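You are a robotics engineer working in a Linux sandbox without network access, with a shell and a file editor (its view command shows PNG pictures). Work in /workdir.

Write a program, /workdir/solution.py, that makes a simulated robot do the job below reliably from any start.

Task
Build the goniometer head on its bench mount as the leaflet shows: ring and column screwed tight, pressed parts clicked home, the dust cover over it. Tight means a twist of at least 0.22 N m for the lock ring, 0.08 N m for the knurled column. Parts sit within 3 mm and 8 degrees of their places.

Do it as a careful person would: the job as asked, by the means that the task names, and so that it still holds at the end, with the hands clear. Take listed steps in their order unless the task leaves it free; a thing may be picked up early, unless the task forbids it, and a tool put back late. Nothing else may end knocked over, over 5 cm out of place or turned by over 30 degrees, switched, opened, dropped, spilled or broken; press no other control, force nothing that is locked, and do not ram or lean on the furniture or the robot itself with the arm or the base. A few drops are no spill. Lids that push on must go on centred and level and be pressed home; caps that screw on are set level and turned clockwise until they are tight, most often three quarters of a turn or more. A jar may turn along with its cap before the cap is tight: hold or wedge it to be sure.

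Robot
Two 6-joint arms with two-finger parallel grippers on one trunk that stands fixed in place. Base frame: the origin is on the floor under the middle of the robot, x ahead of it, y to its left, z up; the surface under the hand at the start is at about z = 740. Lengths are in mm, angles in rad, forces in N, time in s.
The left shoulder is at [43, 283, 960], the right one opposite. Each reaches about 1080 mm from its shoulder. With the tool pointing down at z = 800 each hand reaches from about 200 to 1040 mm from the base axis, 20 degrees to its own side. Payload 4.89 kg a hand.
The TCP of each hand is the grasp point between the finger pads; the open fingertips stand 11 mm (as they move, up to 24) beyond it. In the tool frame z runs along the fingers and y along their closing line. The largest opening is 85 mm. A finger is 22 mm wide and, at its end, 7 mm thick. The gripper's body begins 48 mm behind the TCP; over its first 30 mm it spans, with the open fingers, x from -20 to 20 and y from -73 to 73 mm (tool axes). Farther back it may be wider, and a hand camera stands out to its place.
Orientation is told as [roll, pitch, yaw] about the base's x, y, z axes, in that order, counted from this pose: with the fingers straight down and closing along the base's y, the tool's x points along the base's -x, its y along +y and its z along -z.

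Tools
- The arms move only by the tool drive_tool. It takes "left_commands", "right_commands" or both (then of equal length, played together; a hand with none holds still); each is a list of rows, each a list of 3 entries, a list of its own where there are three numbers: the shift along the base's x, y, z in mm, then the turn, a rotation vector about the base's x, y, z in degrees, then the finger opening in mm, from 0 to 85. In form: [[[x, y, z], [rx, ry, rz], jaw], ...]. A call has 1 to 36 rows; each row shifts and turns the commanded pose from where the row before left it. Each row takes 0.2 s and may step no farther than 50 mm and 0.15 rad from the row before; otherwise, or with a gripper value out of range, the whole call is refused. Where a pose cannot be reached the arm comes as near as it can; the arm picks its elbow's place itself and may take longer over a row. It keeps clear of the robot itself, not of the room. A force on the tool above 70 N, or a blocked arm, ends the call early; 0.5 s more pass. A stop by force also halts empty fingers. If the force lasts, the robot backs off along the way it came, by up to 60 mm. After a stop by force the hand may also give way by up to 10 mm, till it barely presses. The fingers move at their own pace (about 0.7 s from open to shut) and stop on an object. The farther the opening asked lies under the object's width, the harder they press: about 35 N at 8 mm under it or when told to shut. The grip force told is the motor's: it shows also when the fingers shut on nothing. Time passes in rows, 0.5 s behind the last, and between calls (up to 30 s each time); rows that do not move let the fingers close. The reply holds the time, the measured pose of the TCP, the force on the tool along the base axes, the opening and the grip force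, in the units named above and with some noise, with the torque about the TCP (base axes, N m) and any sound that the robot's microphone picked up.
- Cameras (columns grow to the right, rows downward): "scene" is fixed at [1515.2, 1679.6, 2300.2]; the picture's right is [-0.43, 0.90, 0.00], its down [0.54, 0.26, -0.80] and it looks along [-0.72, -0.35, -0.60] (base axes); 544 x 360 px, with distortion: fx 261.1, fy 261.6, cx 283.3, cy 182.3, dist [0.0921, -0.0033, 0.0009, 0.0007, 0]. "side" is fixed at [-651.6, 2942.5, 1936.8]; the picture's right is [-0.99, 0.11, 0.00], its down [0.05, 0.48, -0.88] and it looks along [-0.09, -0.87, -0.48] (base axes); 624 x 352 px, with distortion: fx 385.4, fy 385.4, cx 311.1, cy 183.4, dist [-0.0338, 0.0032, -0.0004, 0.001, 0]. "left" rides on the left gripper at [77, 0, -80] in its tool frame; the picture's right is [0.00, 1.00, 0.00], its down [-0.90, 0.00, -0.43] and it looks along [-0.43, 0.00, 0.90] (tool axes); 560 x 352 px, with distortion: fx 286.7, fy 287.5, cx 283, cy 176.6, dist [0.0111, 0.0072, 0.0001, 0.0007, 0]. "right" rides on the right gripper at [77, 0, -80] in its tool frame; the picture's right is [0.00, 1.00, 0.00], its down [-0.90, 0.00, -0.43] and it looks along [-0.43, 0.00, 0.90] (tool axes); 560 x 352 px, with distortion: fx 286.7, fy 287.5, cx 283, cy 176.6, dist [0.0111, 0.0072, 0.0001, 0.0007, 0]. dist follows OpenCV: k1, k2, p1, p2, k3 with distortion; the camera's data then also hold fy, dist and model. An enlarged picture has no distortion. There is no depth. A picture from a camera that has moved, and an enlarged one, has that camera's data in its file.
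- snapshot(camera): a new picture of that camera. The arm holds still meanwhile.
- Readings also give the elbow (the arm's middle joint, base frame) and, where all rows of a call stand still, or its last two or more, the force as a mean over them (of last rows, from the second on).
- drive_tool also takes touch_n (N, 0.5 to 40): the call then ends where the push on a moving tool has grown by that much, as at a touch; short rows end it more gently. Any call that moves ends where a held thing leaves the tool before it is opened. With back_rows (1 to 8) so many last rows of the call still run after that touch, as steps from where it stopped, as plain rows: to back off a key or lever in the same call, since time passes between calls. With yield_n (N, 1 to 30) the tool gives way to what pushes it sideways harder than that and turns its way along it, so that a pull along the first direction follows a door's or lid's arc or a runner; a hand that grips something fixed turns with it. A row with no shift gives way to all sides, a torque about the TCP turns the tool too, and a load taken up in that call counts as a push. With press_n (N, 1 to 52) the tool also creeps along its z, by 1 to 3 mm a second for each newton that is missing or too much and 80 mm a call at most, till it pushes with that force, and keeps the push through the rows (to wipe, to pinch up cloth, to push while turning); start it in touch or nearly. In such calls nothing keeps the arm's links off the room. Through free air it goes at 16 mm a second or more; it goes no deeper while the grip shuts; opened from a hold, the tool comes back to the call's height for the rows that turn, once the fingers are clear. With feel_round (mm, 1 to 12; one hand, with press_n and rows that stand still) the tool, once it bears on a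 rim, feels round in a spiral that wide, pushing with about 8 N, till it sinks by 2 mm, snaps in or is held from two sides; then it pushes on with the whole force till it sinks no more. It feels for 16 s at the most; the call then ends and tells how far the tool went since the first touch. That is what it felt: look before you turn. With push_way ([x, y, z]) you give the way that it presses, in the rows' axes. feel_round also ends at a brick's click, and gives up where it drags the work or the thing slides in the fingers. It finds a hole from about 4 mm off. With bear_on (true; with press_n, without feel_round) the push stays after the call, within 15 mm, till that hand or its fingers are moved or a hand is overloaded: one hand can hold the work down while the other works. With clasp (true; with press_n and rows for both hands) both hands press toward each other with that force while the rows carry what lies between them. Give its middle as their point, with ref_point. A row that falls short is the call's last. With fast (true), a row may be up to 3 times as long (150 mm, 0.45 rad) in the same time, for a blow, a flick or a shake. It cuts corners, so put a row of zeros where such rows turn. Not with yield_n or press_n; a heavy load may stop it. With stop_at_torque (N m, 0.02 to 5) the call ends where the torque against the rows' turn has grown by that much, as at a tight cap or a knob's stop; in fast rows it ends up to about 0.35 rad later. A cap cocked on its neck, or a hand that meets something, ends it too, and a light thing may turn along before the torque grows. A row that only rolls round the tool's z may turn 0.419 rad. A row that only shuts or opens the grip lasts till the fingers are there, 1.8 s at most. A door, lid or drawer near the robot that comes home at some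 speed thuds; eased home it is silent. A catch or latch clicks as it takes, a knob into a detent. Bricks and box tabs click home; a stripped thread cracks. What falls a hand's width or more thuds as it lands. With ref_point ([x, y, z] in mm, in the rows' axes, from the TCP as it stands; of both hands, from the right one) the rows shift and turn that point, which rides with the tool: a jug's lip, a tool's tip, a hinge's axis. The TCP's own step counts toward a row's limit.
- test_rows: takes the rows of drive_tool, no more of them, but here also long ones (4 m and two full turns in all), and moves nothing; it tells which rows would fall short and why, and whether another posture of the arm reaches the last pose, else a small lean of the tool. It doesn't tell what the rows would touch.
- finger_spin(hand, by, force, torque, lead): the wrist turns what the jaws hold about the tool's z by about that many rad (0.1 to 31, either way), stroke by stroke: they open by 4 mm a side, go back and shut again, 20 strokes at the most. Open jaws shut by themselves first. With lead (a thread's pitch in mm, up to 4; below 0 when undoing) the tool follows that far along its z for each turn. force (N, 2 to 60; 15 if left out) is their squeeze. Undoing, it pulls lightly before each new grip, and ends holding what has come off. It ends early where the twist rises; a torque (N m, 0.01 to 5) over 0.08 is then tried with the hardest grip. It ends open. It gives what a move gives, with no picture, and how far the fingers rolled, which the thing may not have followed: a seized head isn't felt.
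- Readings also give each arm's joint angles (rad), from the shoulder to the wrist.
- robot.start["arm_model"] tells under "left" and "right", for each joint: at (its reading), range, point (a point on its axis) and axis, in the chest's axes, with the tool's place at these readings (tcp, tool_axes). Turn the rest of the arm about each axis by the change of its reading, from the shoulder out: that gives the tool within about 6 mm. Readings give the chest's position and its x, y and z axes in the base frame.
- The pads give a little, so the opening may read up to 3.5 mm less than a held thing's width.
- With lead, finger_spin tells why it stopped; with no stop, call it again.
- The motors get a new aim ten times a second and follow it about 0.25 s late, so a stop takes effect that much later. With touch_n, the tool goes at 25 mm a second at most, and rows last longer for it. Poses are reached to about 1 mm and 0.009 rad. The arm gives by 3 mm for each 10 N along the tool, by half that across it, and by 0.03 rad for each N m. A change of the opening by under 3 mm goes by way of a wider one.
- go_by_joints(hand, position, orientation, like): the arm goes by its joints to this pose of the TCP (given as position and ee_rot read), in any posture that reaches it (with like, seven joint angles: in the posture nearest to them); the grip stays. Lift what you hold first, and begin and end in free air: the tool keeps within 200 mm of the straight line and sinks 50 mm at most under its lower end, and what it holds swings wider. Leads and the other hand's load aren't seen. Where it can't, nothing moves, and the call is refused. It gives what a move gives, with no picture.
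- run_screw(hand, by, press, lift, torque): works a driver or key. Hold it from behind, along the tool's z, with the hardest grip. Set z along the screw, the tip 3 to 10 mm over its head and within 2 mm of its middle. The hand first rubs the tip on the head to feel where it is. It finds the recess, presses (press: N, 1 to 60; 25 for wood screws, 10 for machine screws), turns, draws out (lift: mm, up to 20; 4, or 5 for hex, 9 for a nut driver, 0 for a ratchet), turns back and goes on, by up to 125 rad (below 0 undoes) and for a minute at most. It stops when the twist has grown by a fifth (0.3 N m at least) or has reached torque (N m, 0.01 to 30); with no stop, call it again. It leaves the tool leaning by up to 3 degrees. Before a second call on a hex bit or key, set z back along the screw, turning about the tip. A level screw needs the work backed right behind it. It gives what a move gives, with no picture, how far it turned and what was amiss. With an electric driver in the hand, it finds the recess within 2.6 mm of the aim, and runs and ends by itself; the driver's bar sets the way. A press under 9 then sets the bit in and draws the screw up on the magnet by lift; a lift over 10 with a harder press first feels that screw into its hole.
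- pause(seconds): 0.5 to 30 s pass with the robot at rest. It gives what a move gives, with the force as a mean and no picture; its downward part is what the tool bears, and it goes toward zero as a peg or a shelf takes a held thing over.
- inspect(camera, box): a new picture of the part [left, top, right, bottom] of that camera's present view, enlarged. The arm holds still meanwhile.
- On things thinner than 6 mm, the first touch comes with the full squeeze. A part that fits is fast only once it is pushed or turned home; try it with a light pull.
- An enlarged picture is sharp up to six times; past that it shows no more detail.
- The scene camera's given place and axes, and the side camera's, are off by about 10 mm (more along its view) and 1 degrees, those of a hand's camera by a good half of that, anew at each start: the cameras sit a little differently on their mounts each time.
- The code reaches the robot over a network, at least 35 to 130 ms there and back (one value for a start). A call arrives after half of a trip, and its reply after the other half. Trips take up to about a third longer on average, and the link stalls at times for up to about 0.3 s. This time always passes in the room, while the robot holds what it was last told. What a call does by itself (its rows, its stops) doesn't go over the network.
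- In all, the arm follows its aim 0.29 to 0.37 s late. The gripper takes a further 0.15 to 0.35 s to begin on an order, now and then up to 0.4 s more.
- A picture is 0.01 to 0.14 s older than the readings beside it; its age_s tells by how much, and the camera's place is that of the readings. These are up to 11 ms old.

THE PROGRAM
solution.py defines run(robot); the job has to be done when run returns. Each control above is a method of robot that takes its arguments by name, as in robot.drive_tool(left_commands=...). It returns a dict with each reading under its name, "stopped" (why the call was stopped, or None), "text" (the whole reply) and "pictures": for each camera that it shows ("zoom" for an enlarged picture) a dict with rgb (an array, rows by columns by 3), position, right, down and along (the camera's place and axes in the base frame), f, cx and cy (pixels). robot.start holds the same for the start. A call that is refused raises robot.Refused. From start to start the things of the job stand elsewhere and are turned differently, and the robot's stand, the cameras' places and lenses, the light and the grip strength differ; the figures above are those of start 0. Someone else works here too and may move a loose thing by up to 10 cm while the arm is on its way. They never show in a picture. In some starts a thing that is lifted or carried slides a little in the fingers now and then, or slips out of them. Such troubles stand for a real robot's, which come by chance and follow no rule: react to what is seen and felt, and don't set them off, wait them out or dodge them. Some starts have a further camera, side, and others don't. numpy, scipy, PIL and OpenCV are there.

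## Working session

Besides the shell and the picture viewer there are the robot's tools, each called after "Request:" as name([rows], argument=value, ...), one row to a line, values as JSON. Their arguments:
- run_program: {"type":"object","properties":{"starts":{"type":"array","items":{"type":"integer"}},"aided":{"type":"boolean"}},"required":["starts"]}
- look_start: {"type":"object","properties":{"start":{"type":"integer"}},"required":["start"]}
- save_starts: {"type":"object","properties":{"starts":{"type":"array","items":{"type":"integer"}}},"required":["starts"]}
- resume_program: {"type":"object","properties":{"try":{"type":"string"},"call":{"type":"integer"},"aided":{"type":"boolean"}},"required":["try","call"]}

Start 0 reads:
clock: 0.0
left_position: [648.7, 211.7, 1055.4]
left_ee_rot: [0.0, 0.0, 0.0]
left_contact_force: [-0.1, -0.5, 0.2]
left_moment: [0.01, -0.02, 0.02]
left_opening: 85.1
left_grip_force: 0.1
left_joint angles: [0.124, 0.297, 0.0, 1.452, 1.749, 1.571, 0.124]
left_elbow: [182.4, 395.9, 1362.6]
right_position: [542.2, -333.4, 1043.9]
right_ee_rot: [0.0, 0.0, 0.0]
right_contact_force: [1.0, 0.3, 0.4]
right_moment: [-0.02, -0.02, -0.03]
right_opening: 85.3
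right_grip_force: 0.0
right_joint angles: [-0.099, -0.019, 0.0, 1.845, 1.826, 1.571, -0.099]
right_elbow: [52.8, -410.6, 1387.9]
chest position: [-0.1, 0.1, 960.0]
chest axes: [[1.0, 0.0, 0.0], [0.0, 1.0, 0.0], [0.0, 0.0, 1.0]]
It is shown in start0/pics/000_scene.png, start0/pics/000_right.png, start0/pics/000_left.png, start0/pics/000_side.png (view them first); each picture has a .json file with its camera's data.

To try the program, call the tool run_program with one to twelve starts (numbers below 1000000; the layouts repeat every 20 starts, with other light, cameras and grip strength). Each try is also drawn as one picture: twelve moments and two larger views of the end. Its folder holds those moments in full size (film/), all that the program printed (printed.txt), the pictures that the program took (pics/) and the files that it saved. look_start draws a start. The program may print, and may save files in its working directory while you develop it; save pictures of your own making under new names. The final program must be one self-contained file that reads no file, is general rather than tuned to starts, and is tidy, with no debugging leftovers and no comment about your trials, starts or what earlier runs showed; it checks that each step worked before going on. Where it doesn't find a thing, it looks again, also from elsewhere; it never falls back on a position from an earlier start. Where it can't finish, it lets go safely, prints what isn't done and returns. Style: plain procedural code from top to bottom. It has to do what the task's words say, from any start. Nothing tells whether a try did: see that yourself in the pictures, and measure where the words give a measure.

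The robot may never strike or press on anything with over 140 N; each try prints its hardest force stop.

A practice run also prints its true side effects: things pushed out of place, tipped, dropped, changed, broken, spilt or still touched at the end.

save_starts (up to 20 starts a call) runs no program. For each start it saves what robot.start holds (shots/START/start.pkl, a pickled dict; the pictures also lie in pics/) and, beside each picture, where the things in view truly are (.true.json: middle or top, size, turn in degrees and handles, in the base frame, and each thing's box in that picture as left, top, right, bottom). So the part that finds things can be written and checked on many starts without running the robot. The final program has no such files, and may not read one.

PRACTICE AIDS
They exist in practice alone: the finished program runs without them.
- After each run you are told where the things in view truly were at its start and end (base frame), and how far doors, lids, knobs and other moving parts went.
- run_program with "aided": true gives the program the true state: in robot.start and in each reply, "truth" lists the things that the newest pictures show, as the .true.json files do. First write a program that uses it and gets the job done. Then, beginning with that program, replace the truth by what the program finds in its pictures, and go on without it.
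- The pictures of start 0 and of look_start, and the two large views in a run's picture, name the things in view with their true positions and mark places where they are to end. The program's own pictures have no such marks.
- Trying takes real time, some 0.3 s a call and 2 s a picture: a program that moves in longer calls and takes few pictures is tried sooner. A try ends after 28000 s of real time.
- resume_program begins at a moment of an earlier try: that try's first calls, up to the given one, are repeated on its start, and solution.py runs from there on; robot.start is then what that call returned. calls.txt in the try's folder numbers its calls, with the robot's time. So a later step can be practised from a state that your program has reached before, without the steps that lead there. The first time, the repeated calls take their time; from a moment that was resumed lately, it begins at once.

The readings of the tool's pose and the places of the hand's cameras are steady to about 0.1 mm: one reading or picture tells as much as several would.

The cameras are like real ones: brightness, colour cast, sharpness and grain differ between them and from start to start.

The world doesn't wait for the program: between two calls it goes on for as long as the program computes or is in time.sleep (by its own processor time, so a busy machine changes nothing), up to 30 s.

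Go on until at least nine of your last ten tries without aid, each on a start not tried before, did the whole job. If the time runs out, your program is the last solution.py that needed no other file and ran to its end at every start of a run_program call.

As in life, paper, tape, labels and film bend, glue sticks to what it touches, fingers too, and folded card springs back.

```bash
cd /workdir; ls -laR . | head -100; nproc; free -g; python3 -V; pip list 2>/dev/null
```

```text
.:
total 16
drwxr-xr-x  4 agent agent 4096 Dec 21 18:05 .
drwxr-xr-x 22 root  root  4096 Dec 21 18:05 ..
drwxr-xr-x  2 agent agent 4096 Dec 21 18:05 pics
drwxr-xr-x  3 agent agent 4096 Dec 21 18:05 start0

./pics:
total 8
drwxr-xr-x 2 agent agent 4096 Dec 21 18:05 .
drwxr-xr-x 4 agent agent 4096 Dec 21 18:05 ..

./start0:
total 12
drwxr-xr-x 3 agent agent 4096 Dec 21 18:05 .
drwxr-xr-x 4 agent agent 4096 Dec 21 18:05 ..
drwxr-xr-x 2 agent agent 4096 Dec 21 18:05 pics

./start0/pics:
total 1092
drwxr-xr-x 2 agent agent   4096 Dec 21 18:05 .
drwxr-xr-x 3 agent agent   4096 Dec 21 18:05 ..
-rw-r--r-- 1 agent agent    271 Jan  1  1970 000_left.json
-rw-r--r-- 1 agent agent 232571 Jan  1  1970 000_left.png
-rw-r--r-- 1 agent agent    271 Jan  1  1970 000_right.json
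-rw-r--r-- 1 agent agent 239547 Jan  1  1970 000_right.png
-rw-r--r-- 1 agent agent    275 Jan  1  1970 000_scene.json
-rw-r--r-- 1 agent agent 294802 Jan  1  1970 000_scene.png
-rw-r--r-- 1 agent agent    274 Jan  1  1970 000_side.json
-rw-r--r-- 1 agent agent 321261 Jan  1  1970 000_side.png
2
               total        used        free      shared  buff/cache   available
Mem:               3           0           3           0           0           3
Swap:              0           0           0
Python 3.13.15
```

View /workdir/start0/pics/000_scene.png

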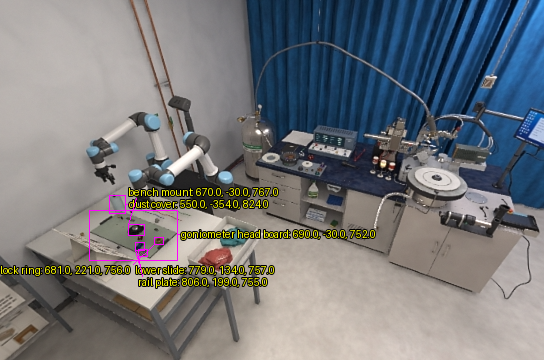

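View /workdir/start0/pics/000_right.png

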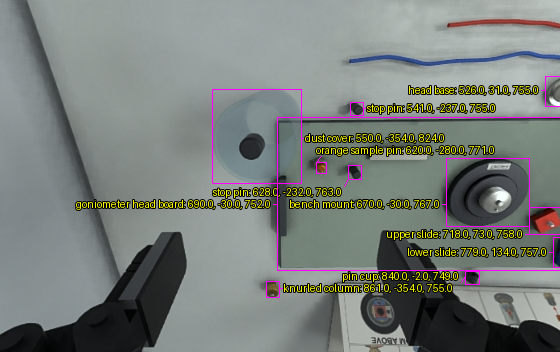

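View /workdir/start0/pics/000_left.png

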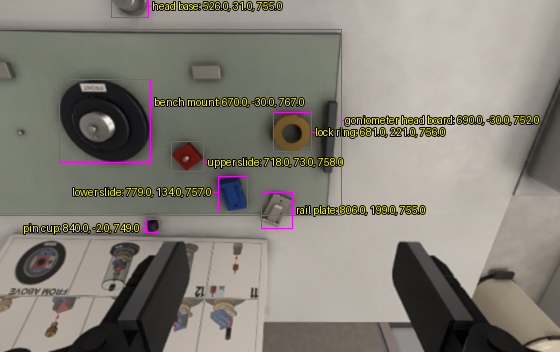

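View /workdir/start0/pics/000_side.png

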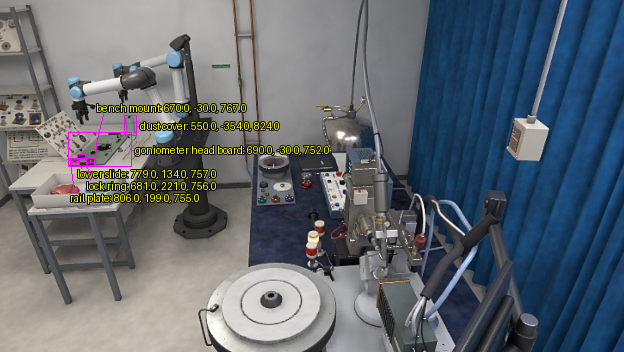

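Request:
save_starts(starts=[0,1,2,3,4,5,6,7,8,9,10,11,12,13,14,15,16,17,18,19])

```text
shots/0: start.pkl, pics/000_scene.true.json, pics/000_right.true.json, pics/000_left.true.json, pics/000_side.true.json
shots/1: start.pkl, pics/000_scene.true.json, pics/000_right.true.json, pics/000_left.true.json, pics/000_side.true.json
shots/2: start.pkl, pics/000_scene.true.json, pics/000_right.true.json, pics/000_left.true.json, pics/000_side.true.json
shots/3: start.pkl, pics/000_scene.true.json, pics/000_right.true.json, pics/000_left.true.json, pics/000_side.true.json
shots/4: start.pkl, pics/000_scene.true.json, pics/000_right.true.json, pics/000_left.true.json, pics/000_side.true.json
shots/5: start.pkl, pics/000_scene.true.json, pics/000_right.true.json, pics/000_left.true.json, pics/000_side.true.json
shots/6: start.pkl, pics/000_scene.true.json, pics/000_right.true.json, pics/000_left.true.json, pics/000_side.true.json
shots/7: start.pkl, pics/000_scene.true.json, pics/000_right.true.json, pics/000_left.true.json, pics/000_side.true.json
shots/8: start.pkl, pics/000_scene.true.json, pics/000_right.true.json, pics/000_left.true.json, pics/000_side.true.json
shots/9: start.pkl, pics/000_scene.true.json, pics/000_right.true.json, pics/000_left.true.json, pics/000_side.true.json
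shots/10: start.pkl, pics/000_scene.true.json, pics/000_right.true.json, pics/000_left.true.json, pics/000_side.true.json
shots/11: start.pkl, pics/000_scene.true.json, pics/000_right.true.json, pics/000_left.true.json, pics/000_side.true.json
shots/12: start.pkl, pics/000_scene.true.json, pics/000_right.true.json, pics/000_left.true.json, pics/000_side.true.json
shots/13: start.pkl, pics/000_scene.true.json, pics/000_right.true.json, pics/000_left.true.json, pics/000_side.true.json
shots/14: start.pkl, pics/000_scene.true.json, pics/000_right.true.json, pics/000_left.true.json, pics/000_side.true.json
shots/15: start.pkl, pics/000_scene.true.json, pics/000_right.true.json, pics/000_left.true.json, pics/000_side.true.json
shots/16: start.pkl, pics/000_scene.true.json, pics/000_right.true.json, pics/000_left.true.json, pics/000_side.true.json
shots/17: start.pkl, pics/000_scene.true.json, pics/000_right.true.json, pics/000_left.true.json, pics/000_side.true.json
shots/18: start.pkl, pics/000_scene.true.json, pics/000_right.true.json, pics/000_left.true.json, pics/000_side.true.json
shots/19: start.pkl, pics/000_scene.true.json, pics/000_right.true.json, pics/000_left.true.json, pics/000_side.true.json
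```

```bash
cd /workdir; cat start0/pics/*.json; ls -R shots | head -40; python3 -c "import cv2, scipy, numpy, PIL; print(cv2.__version__, scipy.__version__, numpy.__version__, PIL.__version__)"; python3 -c "import matplotlib; print(matplotlib.__version__)"; which gcc g++ cc
```

```text
{"position": [571.7, 211.3, 1135.6], "right": [0.0005, 1.0, -0.0015], "down": [0.9028, 0.0003, 0.4301], "along": [0.4301, -0.0015, -0.9028], "f": 286.7, "cx": 283.0, "cy": 176.6, "fy": 287.5, "dist": [0.0111, 0.0072, 0.0001, 0.0007, 0], "model": "radial", "age_s": 0.038}{"position": [464.8, -332.9, 1124.0], "right": [0.0003, 1.0, -0.0011], "down": [0.9029, 0.0002, 0.4298], "along": [0.4298, -0.001, -0.9029], "f": 286.7, "cx": 283.0, "cy": 176.6, "fy": 287.5, "dist": [0.0111, 0.0072, 0.0001, 0.0007, 0], "model": "radial", "age_s": 0.032}{"position": [1515.2, 1679.6, 2300.2], "right": [-0.4308, 0.9024, 0.0], "down": [0.538, 0.2569, -0.8029], "along": [-0.7245, -0.3459, -0.5962], "f": 261.1, "cx": 283.3, "cy": 182.3, "fy": 261.6, "dist": [0.0921, -0.0033, 0.0009, 0.0007, 0], "model": "radial", "age_s": 0.072}{"position": [-651.6, 2942.5, 1936.8], "right": [-0.9944, 0.1056, 0.0], "down": [0.0507, 0.478, -0.8769], "along": [-0.0926, -0.872, -0.4807], "f": 385.4, "cx": 311.1, "cy": 183.4, "fy": 385.4, "dist": [-0.0338, 0.0032, -0.0004, 0.001, 0], "model": "radial", "age_s": 0.089}shots:
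0
1
10
11
12
13
14
15
16
17
18
19
2
3
4
5
6
7
8
9

shots/0:
pics
start.pkl

shots/0/pics:
000_left.json
000_left.png
000_left.true.json
000_right.json
000_right.png
000_right.true.json
000_scene.json
000_scene.png
000_scene.true.json
000_side.json
000_side.png
000_side.true.json

4.12.0 1.16.1 2.3.5 12.3.0Traceback (most recent call last):
  File "<string>", line 1, in <module>
    import matplotlib; print(matplotlib.__version__)
    ^^^^^^^^^^^^^^^^^
ModuleNotFoundError: No module named 'matplotlib'
which: no gcc in (/usr/local/sbin:/usr/local/bin:/usr/sbin:/usr/bin:/sbin:/bin)
which: no g++ in (/usr/local/sbin:/usr/local/bin:/usr/sbin:/usr/bin:/sbin:/bin)
which: no cc in (/usr/local/sbin:/usr/local/bin:/usr/sbin:/usr/bin:/sbin:/bin)
```

```bash
cd /workdir; cat shots/0/pics/000_right.true.json; echo; cat shots/0/pics/000_left.true.json; echo; python3 -c "
import pickle
s=pickle.load(open('shots/0/start.pkl','rb'))
for k,v in s.items():
    if k=='pictures':
        for c,p in v.items(): print(c,{a:(b if a!='rgb' else b.shape) for a,b in p.items()})
    else: print(k,repr(v))
"
```

```text
{"time_s": 0.0, "things": [{"name": "head base", "centre": [526.0, 31.0, 755.0], "size": [36.0, 36.0, 30.0], "yaw": 156.0, "tilt": 0, "foot_top_z": [740.0, 770.0], "box": [545, 76, 570, 106]}, {"name": "lower slide", "centre": [779.0, 134.0, 757.0], "size": [30.0, 50.0, 19.0], "yaw": 102.0, "tilt": 0, "foot_top_z": [748.0, 767.0], "box": [553, 237, 570, 267]}, {"name": "upper slide", "centre": [718.0, 73.0, 758.0], "size": [30.0, 30.0, 20.0], "yaw": 125.0, "tilt": 0, "foot_top_z": [748.0, 768.0], "box": [529, 207, 561, 234]}, {"name": "orange sample pin", "centre": [620.0, -280.0, 771.0], "size": [12.0, 12.0, 22.0], "yaw": -90.0, "tilt": 0, "foot_top_z": [760.0, 781.0], "box": [316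, 162, 326, 173]}, {"name": "dust cover", "centre": [550.0, -354.0, 824.0], "size": [78.0, 78.0, 160.0], "yaw": 177.0, "tilt": 7, "foot_top_z": [738.0, 910.0], "box": [212, 89, 301, 183]}, {"name": "lock ring", "centre": [681.0, 221.0, 756.0], "size": [50.0, 50.0, 17.0], "yaw": -49.0, "tilt": 0, "foot_top_z": [748.0, 765.0]}, {"name": "rail plate", "centre": [806.0, 199.0, 755.0], "size": [50.0, 30.0, 14.0], "yaw": -25.0, "tilt": 0, "foot_top_z": [748.0, 762.0]}, {"name": "stop pin", "centre": [541.0, -237.0, 755.0], "size": [12.0, 12.0, 30.0], "yaw": -103.0, "tilt": 0, "foot_top_z": [740.0, 770.0], "box": [350, 102, 363, 115]}, {"name": "stop pin", "centre": [628.0, -232.0, 763.0], "size": [12.0, 12.0, 30.0], "yaw": 50.0, "tilt": 0, "foot_top_z": [748.0, 778.0], "box": [348, 165, 361, 179]}, {"name": "knurled column", "centre": [861.0, -354.0, 755.0], "size": [22.0, 22.0, 30.0], "yaw": 112.0, "tilt": 0, "foot_top_z": [740.0, 770.0], "box": [266, 281, 279, 297]}, {"name": "pin cup", "centre": [840.0, -2.0, 749.0], "size": [18.0, 18.0, 14.0], "yaw": -88.0, "tilt": 90, "foot_top_z": [738.0, 759.0], "box": [465, 271, 479, 284]}, {"name": "bench mount", "centre": [670.0, -30.0, 767.0], "size": [110.0, 110.0, 38.0], "yaw": -90.0, "tilt": 0, "foot_top_z": [748.0, 786.0], "box": [446, 158, 529, 226]}, {"name": "goniometer head board", "centre": [690.0, -30.0, 752.0], "size": [620.0, 260.0, 24.0], "yaw": -90.0, "tilt": 0, "foot_top_z": [740.0, 764.0], "box": [277, 117, 570, 270]}]}
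{"time_s": 0.0, "things": [{"name": "head base", "centre": [526.0, 31.0, 755.0], "size": [36.0, 36.0, 30.0], "yaw": 156.0, "tilt": 0, "foot_top_z": [740.0, 770.0], "box": [111, -1, 148, 17]}, {"name": "lower slide", "centre": [779.0, 134.0, 757.0], "size": [30.0, 50.0, 19.0], "yaw": 102.0, "tilt": 0, "foot_top_z": [748.0, 767.0], "box": [218, 176, 247, 211]}, {"name": "upper slide", "centre": [718.0, 73.0, 758.0], "size": [30.0, 30.0, 20.0], "yaw": 125.0, "tilt": 0, "foot_top_z": [748.0, 768.0], "box": [171, 141, 203, 171]}, {"name": "orange sample pin", "centre": [620.0, -280.0, 771.0], "size": [12.0, 12.0, 22.0], "yaw": -90.0, "tilt": 0, "foot_top_z": [760.0, 781.0]}, {"name": "dust cover", "centre": [550.0, -354.0, 824.0], "size": [78.0, 78.0, 160.0], "yaw": 177.0, "tilt": 7, "foot_top_z": [738.0, 910.0]}, {"name": "lock ring", "centre": [681.0, 221.0, 756.0], "size": [50.0, 50.0, 17.0], "yaw": -49.0, "tilt": 0, "foot_top_z": [748.0, 765.0], "box": [273, 112, 311, 151]}, {"name": "rail plate", "centre": [806.0, 199.0, 755.0], "size": [50.0, 30.0, 14.0], "yaw": -25.0, "tilt": 0, "foot_top_z": [748.0, 762.0], "box": [261, 192, 292, 228]}, {"name": "stop pin", "centre": [541.0, -237.0, 755.0], "size": [12.0, 12.0, 30.0], "yaw": -103.0, "tilt": 0, "foot_top_z": [740.0, 770.0]}, {"name": "stop pin", "centre": [628.0, -232.0, 763.0], "size": [12.0, 12.0, 30.0], "yaw": 50.0, "tilt": 0, "foot_top_z": [748.0, 778.0]}, {"name": "knurled column", "centre": [861.0, -354.0, 755.0], "size": [22.0, 22.0, 30.0], "yaw": 112.0, "tilt": 0, "foot_top_z": [740.0, 770.0]}, {"name": "pin cup", "centre": [840.0, -2.0, 749.0], "size": [18.0, 18.0, 14.0], "yaw": -88.0, "tilt": 90, "foot_top_z": [738.0, 759.0], "box": [146, 219, 159, 232]}, {"name": "bench mount", "centre": [670.0, -30.0, 767.0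], "size": [110.0, 110.0, 38.0], "yaw": -90.0, "tilt": 0, "foot_top_z": [748.0, 786.0], "box": [59, 79, 150, 162]}, {"name": "goniometer head board", "centre": [690.0, -30.0, 752.0], "size": [620.0, 260.0, 24.0], "yaw": -90.0, "tilt": 0, "foot_top_z": [740.0, 764.0], "box": [-3, 29, 341, 215]}]}
stopped None
text 'clock: 0.0\nleft_position: [648.7, 211.7, 1055.4]\nleft_ee_rot: [0.0, 0.0, 0.0]\nleft_contact_force: [-0.1, -0.5, 0.2]\nleft_moment: [0.01, -0.02, 0.02]\nleft_opening: 85.1\nleft_grip_force: 0.1\nleft_joint angles: [0.124, 0.297, 0.0, 1.452, 1.749, 1.571, 0.124]\nleft_elbow: [182.4, 395.9, 1362.6]\nright_position: [542.2, -333.4, 1043.9]\nright_ee_rot: [0.0, 0.0, 0.0]\nright_contact_force: [1.0, 0.3, 0.4]\nright_moment: [-0.02, -0.02, -0.03]\nright_opening: 85.3\nright_grip_force: 0.0\nright_joint angles: [-0.099, -0.019, 0.0, 1.845, 1.826, 1.571, -0.099]\nright_elbow: [52.8, -410.6, 1387.9]\nchest position: [-0.1, 0.1, 960.0]\nchest axes: [[1.0, 0.0, 0.0], [0.0, 1.0, 0.0], [0.0, 0.0, 1.0]]'
clock 0.0
left_position [648.7, 211.7, 1055.4]
left_ee_rot [0.0, 0.0, 0.0]
left_contact_force [-0.1, -0.5, 0.2]
left_moment [0.01, -0.02, 0.02]
left_opening 85.1
left_grip_force 0.1
left_joint angles [0.124, 0.297, 0.0, 1.452, 1.749, 1.571, 0.124]
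left_elbow [182.4, 395.9, 1362.6]
right_position [542.2, -333.4, 1043.9]
right_ee_rot [0.0, 0.0, 0.0]
right_contact_force [1.0, 0.3, 0.4]
right_moment [-0.02, -0.02, -0.03]
right_opening 85.3
right_grip_force 0.0
right_joint angles [-0.099, -0.019, 0.0, 1.845, 1.826, 1.571, -0.099]
right_elbow [52.8, -410.6, 1387.9]
chest position [-0.1, 0.1, 960.0]
chest axes [[1.0, 0.0, 0.0], [0.0, 1.0, 0.0], [0.0, 0.0, 1.0]]
scene {'position': array([1515.2, 1679.6, 2300.2]), 'right': array([-0.4308,  0.9024,  0.    ]), 'down': array([ 0.538 ,  0.2569, -0.8029]), 'along': array([-0.7245, -0.3459, -0.5962]), 'f': 261.1, 'cx': 283.3, 'cy': 182.3, 'fy': 261.6, 'dist': array([ 0.0921, -0.0033,  0.0009,  0.0007,  0.    ]), 'model': 'radial', 'age_s': 0.072, 'rgb': (360, 544, 3)}
right {'position': array([ 464.8, -332.9, 1124. ]), 'right': array([ 3.0e-04,  1.0e+00, -1.1e-03]), 'down': array([9.029e-01, 2.000e-04, 4.298e-01]), 'along': array([ 0.4298, -0.001 , -0.9029]), 'f': 286.7, 'cx': 283.0, 'cy': 176.6, 'fy': 287.5, 'dist': array([0.0111, 0.0072, 0.0001, 0.0007, 0.    ]), 'model': 'radial', 'age_s': 0.032, 'rgb': (352, 560, 3)}
left {'position': array([ 571.7,  211.3, 1135.6]), 'right': array([ 5.0e-04,  1.0e+00, -1.5e-03]), 'down': array([9.028e-01, 3.000e-04, 4.301e-01]), 'along': array([ 0.4301, -0.0015, -0.9028]), 'f': 286.7, 'cx': 283.0, 'cy': 176.6, 'fy': 287.5, 'dist': array([0.0111, 0.0072, 0.0001, 0.0007, 0.    ]), 'model': 'radial', 'age_s': 0.038, 'rgb': (352, 560, 3)}
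side {'position': array([-651.6, 2942.5, 1936.8]), 'right': array([-0.9944,  0.1056,  0.    ]), 'down': array([ 0.0507,  0.478 , -0.8769]), 'along': array([-0.0926, -0.872 , -0.4807]), 'f': 385.4, 'cx': 311.1, 'cy': 183.4, 'fy': 385.4, 'dist': array([-0.0338,  0.0032, -0.0004,  0.001 ,  0.    ]), 'model': 'radial', 'age_s': 0.089, 'rgb': (352, 624, 3)}
arm_model {'left': {'at': [0.12392, 0.29636, 0.0, 1.45159, 1.74812, 1.5708, 0.12374], 'range': [[-2.96706, 2.96706], [-1.65806, 1.95477], [0.0, 0.0], [0.03491, 2.86234], [-1.15192, 4.76475], [-2.96706, 2.96706], [-3.05433, 3.05433]], 'point': [[60.0, 420.0, 0.0], [43.0, 283.1, 0.0], [43.0, 283.1, 0.0], [182.3, 397.7, 406.5], [565.2, 350.0, 337.4], [549.5, 224.0, 337.4], [648.7, 211.7, 237.4]], 'axis': [[0.0, 0.0, -1.0], [0.1236, 0.9923, 0.0], [0.0, 0.0, 0.0], [0.1236, 0.9923, 0.0], [-0.1236, -0.9923, 0.0], [0.9923, -0.1236, 0.0001], [-0.0001, 0.0001, 1.0]], 'slides': [False, False, False, False, False, False, False], 'tcp': [648.8, 211.6, 95.4], 'tool_axes': [[-1.0, 0.0001, -0.0001], [0.0001, 1.0, -0.0001], [0.0001, -0.0001, -1.0]]}, 'right': {'at': [-0.09948, -0.0192, 0.0, 1.84481, 1.82561, 1.5708, -0.09948], 'range': [[-2.96706, 2.96706], [-1.65806, 1.95477], [0.0, 0.0], [0.03491, 2.86234], [-1.15192, 4.76475], [-2.96706, 2.96706], [-3.05433, 3.05433]], 'point': [[60.0, -420.0, 0.0], [73.7, -282.7, 0.0], [73.7, -282.7, 0.0], [52.6, -412.2, 424.9], [430.1, -449.9, 326.1], [442.7, -323.5, 326.1], [542.2, -333.4, 226.1]], 'axis': [[0.0, 0.0, 1.0], [0.0993, 0.9951, 0.0], [0.0, 0.0, 0.0], [0.0993, 0.9951, 0.0], [-0.0993, -0.9951, 0.0], [-0.9951, 0.0993, 0.0], [0.0, 0.0001, -1.0]], 'slides': [False, False, False, False, False, False, False], 'tcp': [542.2, -333.4, 84.1], 'tool_axes': [[-1.0, 0.0, 0.0], [0.0, 1.0, 0.0001], [0.0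, 0.0001, -1.0]]}}
```

```bash
cd /workdir; mkdir -p v; python3 -c "
import cv2, numpy as np
for g in range(4):
    rows=[]
    for i in range(5*g,5*g+5):
        ims=[cv2.imread(f'shots/{i}/pics/000_{c}.png') for c in ('right','left')]
        ims=[cv2.resize(m,(560,352)) if m.shape[:2]!=(352,560) else m for m in ims]
        print(i,[cv2.imread(f'shots/{i}/pics/000_{c}.png').shape for c in ('right','left')])
        r=np.hstack(ims); cv2.putText(r,str(i),(5,25),0,0.8,(0,0,255),2)
        rows.append(r)
    cv2.imwrite(f'v/m{g}.png',np.vstack(rows))
"
```

```text
0 [(352, 560, 3), (352, 560, 3)]
1 [(352, 560, 3), (352, 560, 3)]
2 [(352, 560, 3), (352, 560, 3)]
3 [(352, 560, 3), (352, 560, 3)]
4 [(352, 560, 3), (352, 560, 3)]
5 [(352, 560, 3), (352, 560, 3)]
6 [(352, 560, 3), (352, 560, 3)]
7 [(352, 560, 3), (352, 560, 3)]
8 [(352, 560, 3), (352, 560, 3)]
9 [(352, 560, 3), (352, 560, 3)]
10 [(352, 560, 3), (352, 560, 3)]
11 [(352, 560, 3), (352, 560, 3)]
12 [(352, 560, 3), (352, 560, 3)]
13 [(352, 560, 3), (352, 560, 3)]
14 [(352, 560, 3), (352, 560, 3)]
15 [(352, 560, 3), (352, 560, 3)]
16 [(352, 560, 3), (352, 560, 3)]
17 [(352, 560, 3), (352, 560, 3)]
18 [(352, 560, 3), (352, 560, 3)]
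19 [(352, 560, 3), (352, 560, 3)]
```

View /workdir/v/m0.png

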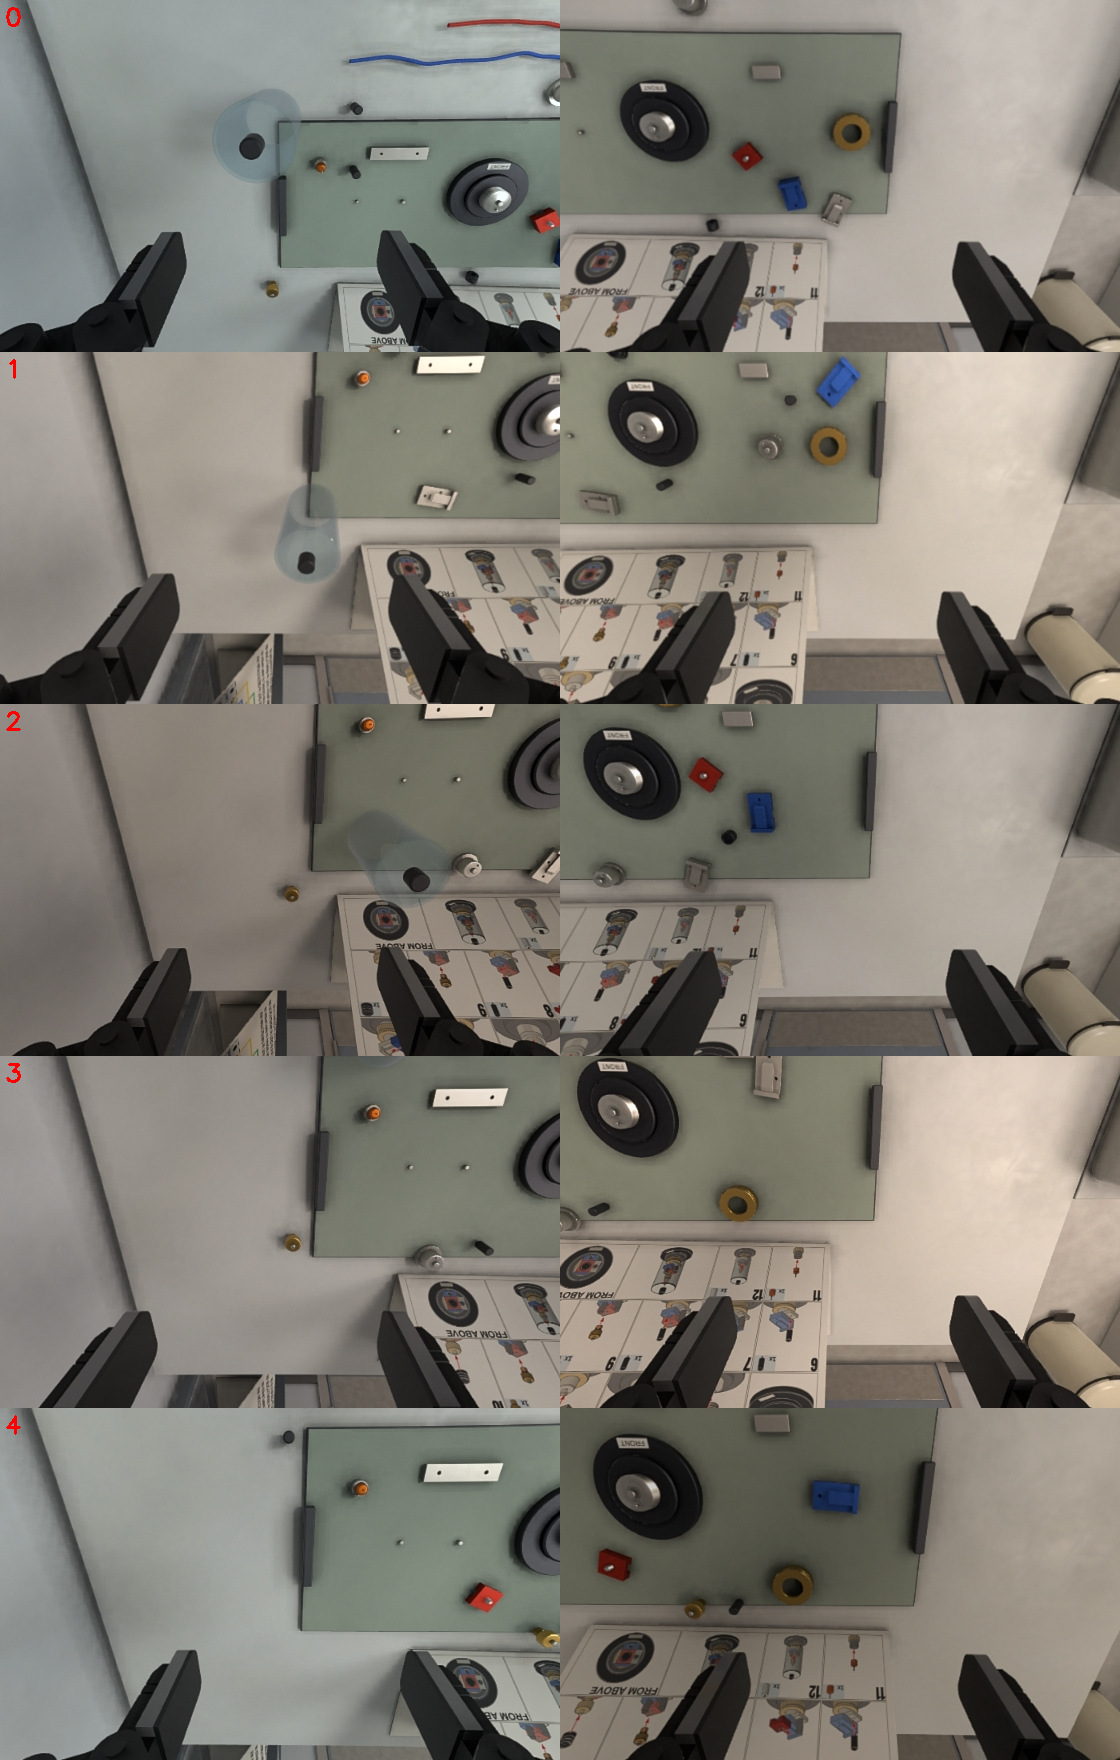

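```bash
cd /workdir; python3 -c "
import json,glob,pickle
for i in range(20):
    T={}
    for f in glob.glob(f'shots/{i}/pics/*.true.json'):
        for t in json.load(open(f))['things']:
            T[(t['name'],tuple(t['centre']))]=t
    s=pickle.load(open(f'shots/{i}/start.pkl','rb'))
    print('---',i,s['left_position'],s['right_position'],list(s['pictures']))
    for k in sorted(T):
        t=T[k]; print('  ',t['name'][:14],[int(x) for x in t['centre']],'y',int(t['yaw']),'t',t['tilt'], (t['size'] if i==0 else ''),end=';')
    print()
"
```

```text
--- 0 [648.7, 211.7, 1055.4] [542.2, -333.4, 1043.9] ['scene', 'right', 'left', 'side']
   bench mount [670, -30, 767] y -90 t 0 [110.0, 110.0, 38.0];   dust cover [550, -354, 824] y 177 t 7 [78.0, 78.0, 160.0];   goniometer hea [690, -30, 752] y -90 t 0 [620.0, 260.0, 24.0];   head base [526, 31, 755] y 156 t 0 [36.0, 36.0, 30.0];   knurled column [861, -354, 755] y 112 t 0 [22.0, 22.0, 30.0];   lock ring [681, 221, 756] y -49 t 0 [50.0, 50.0, 17.0];   lower slide [779, 134, 757] y 102 t 0 [30.0, 50.0, 19.0];   orange sample  [620, -280, 771] y -90 t 0 [12.0, 12.0, 22.0];   pin cup [840, -2, 749] y -88 t 90 [18.0, 18.0, 14.0];   rail plate [806, 199, 755] y -25 t 0 [50.0, 30.0, 14.0];   stop pin [541, -237, 755] y -103 t 0 [12.0, 12.0, 30.0];   stop pin [628, -232, 763] y 50 t 0 [12.0, 12.0, 30.0];   upper slide [718, 73, 758] y 125 t 0 [30.0, 30.0, 20.0];
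--- 1 [605.7, 272.3, 1083.0] [607.5, -329.1, 1095.2] ['scene', 'right', 'left', 'side']
   bench mount [570, 20, 767] y -90 t 0 ;   dust cover [708, -294, 825] y -167 t 8 ;   goniometer hea [590, 20, 752] y -90 t 0 ;   goniometer hea [862, 14, 873] y -89 t 0 ;   head base [598, 173, 763] y 119 t 0 ;   lock ring [596, 255, 756] y -168 t 0 ;   lower slide [519, 268, 757] y 47 t 0 ;   orange sample  [520, -230, 771] y -90 t 0 ;   pin cup [485, 1, 755] y -75 t 0 ;   rail plate [681, -96, 755] y 81 t 0 ;   stop pin [538, 208, 763] y -128 t 0 ;   stop pin [649, 18, 763] y 152 t 0 ;
--- 2 [603.4, 232.4, 1077.8] [627.2, -380.7, 1070.4] ['scene', 'right', 'left', 'side']
   bench mount [570, -30, 767] y -90 t 0 ;   dust cover [663, -249, 828] y -105 t 0 ;   goniometer hea [590, -30, 752] y -90 t 0 ;   goniometer hea [857, -85, 873] y -90 t 0 ;   head base [708, -108, 763] y 56 t 0 ;   knurled column [754, -370, 755] y 166 t 0 ;   lock ring [469, 36, 756] y 0 t 0 ;   lower slide [615, 127, 757] y -90 t 0 ;   orange sample  [520, -280, 771] y -90 t 0 ;   pin cup [650, 77, 755] y 1 t 0 ;   rail plate [711, 18, 755] y 159 t 0 ;   upper slide [568, 62, 758] y -40 t 0 ;
--- 3 [628.5, 282.1, 1065.3] [582.7, -339.2, 1049.1] ['scene', 'right', 'left', 'side']
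   bench mount [570, 20, 767] y -90 t 0 ;   dust cover [425, -225, 824] y 98 t 7 ;   goniometer hea [590, 20, 752] y -90 t 0 ;   goniometer hea [851, 52, 873] y -91 t 0 ;   head base [715, -120, 763] y 93 t 0 ;   knurled column [690, -319, 755] y 88 t 0 ;   lock ring [689, 136, 756] y -90 t 0 ;   lower slide [453, 127, 756] y -45 t 14 ;   orange sample  [520, -230, 771] y -90 t 0 ;   rail plate [528, 195, 755] y -9 t 0 ;   stop pin [694, -54, 763] y -128 t 0 ;   upper slide [448, -17, 755] y 167 t 17 ;
--- 4 [607.7, 192.4, 1006.5] [561.0, -354.9, 1010.8] ['scene', 'right', 'left', 'side']
   bench mount [570, -30, 767] y -90 t 0 ;   dust cover [377, -258, 820] y -15 t 0 ;   goniometer hea [590, -30, 752] y -90 t 0 ;   goniometer hea [852, 37, 873] y -91 t 0 ;   head base [448, 164, 760] y 59 t 18 ;   knurled column [715, -7, 763] y 83 t 0 ;   lock ring [684, 121, 756] y 120 t 0 ;   lower slide [576, 176, 757] y -5 t 0 ;   orange sample  [520, -280, 771] y -90 t 0 ;   rail plate [457, 1, 754] y 176 t 17 ;   stop pin [470, -359, 755] y 148 t 0 ;   stop pin [711, 47, 763] y 75 t 0 ;   upper slide [659, -100, 758] y -24 t 0 ;
--- 5 [550.9, 103.8, 1102.4] [521.6, -313.7, 1041.8] ['scene', 'right', 'left', 'side']
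   bench mount [620, -30, 767] y -90 t 0 ;   dust cover [719, -255, 828] y -109 t 0 ;   goniometer hea [640, -30, 752] y -90 t 0 ;   head base [604, -155, 763] y -88 t 0 ;   knurled column [681, -153, 763] y 69 t 0 ;   lock ring [744, 15, 756] y 38 t 0 ;   lower slide [555, 192, 757] y -112 t 0 ;   orange sample  [570, -280, 771] y -90 t 0 ;   pin cup [432, -136, 747] y -104 t 0 ;   rail plate [478, -80, 747] y -10 t 0 ;   stop pin [699, -117, 763] y 119 t 0 ;   stop pin [721, 135, 763] y 86 t 0 ;   upper slide [738, 268, 758] y 137 t 0 ;
--- 6 [695.5, 293.0, 1035.3] [597.7, -326.5, 1035.3] ['scene', 'right', 'left', 'side']
   bench mount [620, -30, 767] y -90 t 0 ;   dust cover [732, -189, 828] y 168 t 0 ;   goniometer hea [640, -30, 752] y -90 t 0 ;   head base [769, 219, 763] y -116 t 0 ;   lock ring [610, 73, 756] y 75 t 0 ;   lower slide [565, 156, 757] y 90 t 0 ;   orange sample  [570, -280, 771] y -90 t 0 ;   pin cup [670, -362, 747] y -102 t 0 ;   rail plate [498, 224, 753] y -139 t 12 ;   stop pin [495, -227, 746] y 90 t 90 ;   stop pin [790, -82, 746] y 90 t 90 ;
--- 7 [662.1, 249.0, 1016.9] [602.6, -377.0, 1088.9] ['scene', 'right', 'left', 'side']
   bench mount [570, -30, 767] y -90 t 0 ;   dust cover [617, -258, 828] y -122 t 0 ;   goniometer hea [590, -30, 752] y -90 t 0 ;   goniometer hea [859, -40, 873] y -92 t 0 ;   head base [666, 22, 763] y 30 t 0 ;   knurled column [596, 143, 763] y 98 t 0 ;   lock ring [473, 261, 756] y -49 t 0 ;   lower slide [398, -136, 749] y -66 t 0 ;   orange sample  [520, -280, 771] y -90 t 0 ;   pin cup [738, -26, 749] y -88 t 90 ;   rail plate [418, -7, 747] y 106 t 0 ;   stop pin [555, -367, 755] y -97 t 0 ;   upper slide [533, 179, 758] y 68 t 0 ;
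--- 8 [641.5, 267.4, 1003.6] [601.6, -269.9, 1046.2] ['scene', 'right', 'left', 'side']
   bench mount [570, 20, 767] y -90 t 0 ;   dust cover [349, -219, 820] y -137 t 0 ;   goniometer hea [590, 20, 752] y -90 t 0 ;   goniometer hea [867, 40, 873] y -90 t 0 ;   head base [389, 161, 755] y 7 t 0 ;   knurled column [543, -148, 763] y 129 t 0 ;   lock ring [488, 207, 756] y 2 t 0 ;   lower slide [689, 94, 757] y -93 t 0 ;   orange sample  [520, -230, 771] y -90 t 0 ;   pin cup [508, -211, 755] y 0 t 0 ;   rail plate [645, -126, 755] y -76 t 0 ;   stop pin [587, -302, 755] y 35 t 0 ;   stop pin [650, -213, 763] y -129 t 0 ;   upper slide [551, 266, 758] y -17 t 0 ;
--- 9 [609.5, 319.5, 1008.9] [629.6, -298.3, 1096.8] ['scene', 'right', 'left', 'side']
   bench mount [670, 20, 767] y -90 t 0 ;   dust cover [854, -281, 824] y 57 t 7 ;   goniometer hea [690, 20, 752] y -90 t 0 ;   head base [662, 151, 763] y -112 t 0 ;   knurled column [620, -284, 763] y -28 t 0 ;   lock ring [706, 288, 756] y -33 t 0 ;   lower slide [773, 147, 757] y -140 t 0 ;   orange sample  [620, -230, 771] y -90 t 0 ;   pin cup [804, 5, 755] y 131 t 0 ;   rail plate [777, 255, 755] y -71 t 0 ;   stop pin [573, -308, 746] y 180 t 90 ;   stop pin [614, 115, 763] y 52 t 0 ;   upper slide [582, 327, 758] y 125 t 0 ;
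--- 10 [680.6, 280.2, 1026.8] [547.8, -257.4, 998.2] ['scene', 'right', 'left', 'side']
   bench mount [670, 20, 767] y -90 t 0 ;   dust cover [536, -150, 825] y 24 t 9 ;   goniometer hea [690, 20, 752] y -90 t 0 ;   goniometer hea [950, -16, 873] y -87 t 0 ;   head base [780, 88, 763] y -110 t 0 ;   knurled column [579, -315, 755] y 158 t 0 ;   lock ring [520, 125, 748] y -44 t 0 ;   lower slide [684, 273, 757] y -121 t 0 ;   orange sample  [620, -230, 771] y -90 t 0 ;   pin cup [725, -95, 755] y -147 t 0 ;   rail plate [544, 293, 747] y -90 t 0 ;   stop pin [679, -329, 755] y -44 t 0 ;   stop pin [760, 211, 763] y -47 t 0 ;   upper slide [670, -121, 758] y 163 t 0 ;
--- 11 [522.8, 202.4, 1038.9] [592.1, -237.6, 1028.3] ['scene', 'right', 'left', 'side']
   bench mount [670, -30, 767] y -90 t 0 ;   dust cover [705, -236, 828] y 51 t 0 ;   goniometer hea [690, -30, 752] y -90 t 0 ;   goniometer hea [962, -77, 873] y -90 t 0 ;   head base [817, -41, 763] y -97 t 0 ;   knurled column [598, -365, 755] y -43 t 0 ;   lock ring [728, 218, 756] y -91 t 0 ;   lower slide [574, -85, 757] y 136 t 0 ;   orange sample  [620, -280, 771] y -90 t 0 ;   pin cup [522, 56, 747] y -92 t 0 ;   rail plate [815, 259, 755] y 91 t 0 ;   stop pin [511, -169, 755] y -22 t 0 ;   stop pin [782, -1, 763] y 69 t 0 ;   upper slide [766, 119, 758] y 116 t 0 ;
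--- 12 [519.4, 210.8, 1085.6] [586.7, -160.3, 1058.0] ['scene', 'right', 'left', 'side']
   bench mount [620, 20, 767] y -90 t 0 ;   dust cover [426, -95, 820] y 125 t 0 ;   goniometer hea [640, 20, 752] y -90 t 0 ;   goniometer hea [910, 15, 873] y -91 t 0 ;   head base [707, 309, 763] y 42 t 0 ;   knurled column [637, 220, 763] y 102 t 0 ;   lock ring [549, 117, 756] y 104 t 0 ;   lower slide [379, 244, 749] y 29 t 0 ;   orange sample  [570, -230, 771] y -90 t 0 ;   pin cup [589, -315, 747] y 100 t 0 ;   rail plate [464, 0, 747] y 162 t 0 ;   stop pin [551, -169, 763] y -1 t 0 ;   stop pin [635, 159, 763] y -36 t 0 ;   upper slide [466, 104, 750] y -48 t 0 ;
--- 13 [597.6, 121.9, 1015.0] [618.6, -340.7, 1008.5] ['scene', 'right', 'left', 'side']
   bench mount [620, 20, 767] y -90 t 0 ;   dust cover [694, -350, 820] y 52 t 0 ;   goniometer hea [640, 20, 752] y -90 t 0 ;   goniometer hea [900, 50, 873] y -90 t 0 ;   head base [713, 82, 763] y 105 t 0 ;   knurled column [768, -240, 763] y 27 t 0 ;   lock ring [649, 187, 756] y -20 t 0 ;   lower slide [498, 267, 755] y -151 t 13 ;   orange sample  [570, -230, 771] y -90 t 0 ;   pin cup [499, -191, 747] y 52 t 0 ;   rail plate [503, -84, 754] y -11 t 14 ;   stop pin [625, -135, 763] y -156 t 0 ;   upper slide [684, -97, 758] y 156 t 0 ;
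--- 14 [551.7, 97.6, 1054.0] [585.6, -343.7, 1097.7] ['scene', 'right', 'left', 'side']
   bench mount [620, -80, 767] y -90 t 0 ;   dust cover [786, -342, 826] y 179 t 12 ;   goniometer hea [640, -80, 752] y -90 t 0 ;   goniometer hea [900, -80, 873] y -90 t 0 ;   head base [742, 12, 763] y 6 t 0 ;   knurled column [792, -217, 751] y 95 t 82 ;   lock ring [528, 102, 756] y -1 t 0 ;   lower slide [755, 237, 756] y 113 t 17 ;   orange sample  [570, -330, 771] y -90 t 0 ;   pin cup [690, -283, 755] y 65 t 0 ;   rail plate [504, -260, 753] y 97 t 21 ;   stop pin [539, -109, 763] y -117 t 0 ;   stop pin [581, -232, 763] y 126 t 0 ;   upper slide [604, 14, 758] y 95 t 0 ;
--- 15 [550.3, 107.4, 1071.5] [659.0, -422.9, 1066.4] ['scene', 'right', 'left', 'side']
   bench mount [570, -80, 767] y -90 t 0 ;   dust cover [698, -291, 828] y -91 t 0 ;   goniometer hea [590, -80, 752] y -90 t 0 ;   goniometer hea [850, 32, 873] y -90 t 0 ;   head base [577, 141, 763] y 23 t 0 ;   knurled column [690, -212, 763] y -83 t 0 ;   lock ring [443, 200, 753] y 140 t 12 ;   lower slide [710, -26, 757] y 38 t 0 ;   pin cup [528, -268, 755] y 125 t 0 ;   rail plate [615, -230, 755] y 3 t 0 ;   stop pin [451, -237, 755] y 8 t 0 ;   stop pin [627, -348, 763] y -44 t 0 ;   upper slide [468, 37, 758] y 9 t 0 ;
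--- 16 [547.9, 116.9, 1045.5] [644.9, -338.0, 1089.8] ['scene', 'right', 'left', 'side']
   bench mount [620, -30, 767] y -90 t 0 ;   dust cover [579, -407, 820] y -1 t 0 ;   goniometer hea [640, -30, 752] y -90 t 0 ;   goniometer hea [890, -86, 873] y -89 t 0 ;   head base [594, 164, 763] y -169 t 0 ;   knurled column [479, 58, 755] y -83 t 0 ;   lock ring [673, 186, 756] y 146 t 0 ;   lower slide [749, 243, 757] y 56 t 0 ;   orange sample  [570, -280, 771] y -90 t 0 ;   pin cup [518, 37, 755] y 19 t 0 ;   rail plate [733, -123, 755] y -75 t 0 ;   stop pin [486, -105, 746] y -89 t 90 ;
--- 17 [678.6, 191.0, 1016.9] [575.4, -397.5, 1027.0] ['scene', 'right', 'left', 'side']
   bench mount [670, 20, 767] y -90 t 0 ;   dust cover [789, -207, 828] y -108 t 0 ;   goniometer hea [690, 20, 752] y -90 t 0 ;   goniometer hea [943, 101, 873] y -88 t 0 ;   head base [543, -73, 759] y -91 t 15 ;   knurled column [707, -60, 763] y 100 t 0 ;   lock ring [789, 121, 756] y 168 t 0 ;   lower slide [588, 342, 755] y 117 t 13 ;   orange sample  [605, -130, 767] y -105 t 0 ;   pin cup [679, -234, 755] y -152 t 0 ;   rail plate [767, -73, 755] y 8 t 0 ;   stop pin [518, -199, 755] y 98 t 0 ;   upper slide [600, 110, 758] y 27 t 0 ;
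--- 18 [585.5, 187.2, 1013.1] [642.3, -362.0, 1015.0] ['scene', 'right', 'left', 'side']
   bench mount [670, 20, 767] y -90 t 0 ;   dust cover [781, -264, 828] y -169 t 0 ;   goniometer hea [690, 20, 752] y -90 t 0 ;   goniometer hea [947, 35, 873] y -88 t 0 ;   head base [752, -121, 763] y -8 t 0 ;   knurled column [615, -308, 755] y 16 t 0 ;   lock ring [549, 29, 754] y 169 t 14 ;   lower slide [581, 316, 757] y -70 t 0 ;   orange sample  [620, -230, 771] y -90 t 0 ;   rail plate [782, 26, 755] y -43 t 0 ;   stop pin [653, -81, 763] y 44 t 0 ;   stop pin [851, -269, 755] y 136 t 0 ;   upper slide [471, 143, 750] y 158 t 0 ;
--- 19 [629.2, 218.6, 1016.8] [563.7, -248.2, 1057.7] ['scene', 'right', 'left', 'side']
   bench mount [620, -30, 767] y -90 t 0 ;   dust cover [728, -172, 828] y 118 t 0 ;   goniometer hea [640, -30, 752] y -90 t 0 ;   goniometer hea [904, -48, 873] y -92 t 0 ;   head base [721, 39, 763] y 93 t 0 ;   knurled column [690, -292, 763] y 30 t 0 ;   lock ring [715, 265, 756] y -11 t 0 ;   lower slide [512, 219, 757] y 134 t 0 ;   orange sample  [570, -280, 771] y -90 t 0 ;   pin cup [768, -53, 755] y 123 t 0 ;   rail plate [625, 187, 755] y 146 t 0 ;   stop pin [494, -105, 755] y -75 t 0 ;   stop pin [542, -96, 763] y -38 t 0 ;   upper slide [591, -132, 758] y 153 t 0 ;
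```

```bash
cd /workdir; grep -h -o '{"name": "goniometer head l[^}]*}' shots/*/pics/*.true.json | head -3; grep -h -o '"name": "[^"]*"' shots/*/pics/*.true.json | sort | uniq -c
cat > lib0.py <<'EOF'
import numpy as np, cv2, math, pickle, time
from scipy.spatial.transform import Rotation as Rot
R0 = np.diag([-1.0, 1.0, -1.0])
S = {}
def upd(r):
    S.update({k: v for k, v in r.items() if k not in ('pictures',)})
    return r
def pose(h):
    return np.array(S[h+'_position'], float), Rot.from_euler('xyz', S[h+'_ee_rot'])
def move(robot, h, p, rot=None, jaw=85, step=45, **kw):
    p0, r0 = pose(h)
    rot = r0 if rot is None else rot
    d = np.array(p, float) - p0
    rv = (rot * r0.inv()).as_rotvec()
    n = max(1, int(math.ceil(max(np.linalg.norm(d)/step, np.linalg.norm(rv)/0.14))))
    rows = [[list(d/n), list(np.degrees(rv/n)), jaw]]*n
    while rows:
        r = upd(robot.drive_tool(**{h+'_commands': rows[:36]}, **kw)); rows = rows[36:]
        if r['stopped']: print('stopped', r['stopped']); break
    return r
def E(roll=0, pitch=0, yaw=0):
    return Rot.from_euler('xyz', [roll, pitch, yaw], degrees=True)
EOF
cat lib0.py > solution.py; cat >> solution.py <<'EOF'
def run(robot):
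    upd(robot.start)
    r = move(robot, 'left', [720, 14, 1040], E(0,-25,0))
    print(r['text']); print(r.keys(), r['pictures'].keys())
    r = robot.snapshot(camera='left')
    print(r['text'])
    for y in (0, 117, 234):
        for x in (90, 220, 350):
            r = robot.inspect(camera='left', box=[x, y, x+150, y+117])
    print(r['text']); print({k:(v if k!='rgb' else v.shape) for k,v in r['pictures']['zoom'].items()})
EOF
```

```text
{"name": "goniometer head leaflet", "centre": [862.0, 14.0, 873.0], "size": [420.0, 193.0, 265.0], "yaw": -89.0, "tilt": 0, "foot_top_z": [740.0, 1005.0], "box": [-5, 194, 258, 357]}
{"name": "goniometer head leaflet", "centre": [862.0, 14.0, 873.0], "size": [420.0, 193.0, 265.0], "yaw": -89.0, "tilt": 0, "foot_top_z": [740.0, 1005.0], "box": [350, 191, 572, 357]}
{"name": "goniometer head leaflet", "centre": [862.0, 14.0, 873.0], "size": [420.0, 193.0, 265.0], "yaw": -89.0, "tilt": 0, "foot_top_z": [740.0, 1005.0], "box": [37, 62, 102, 118]}
     80 "name": "bench mount"
     80 "name": "dust cover"
     80 "name": "goniometer head board"
     64 "name": "goniometer head leaflet"
     80 "name": "head base"
     72 "name": "knurled column"
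     80 "name": "lock ring"
     80 "name": "lower slide"
     76 "name": "orange sample pin"
     68 "name": "pin cup"
     80 "name": "rail plate"
    132 "name": "stop pin"
     68 "name": "upper slide"
```

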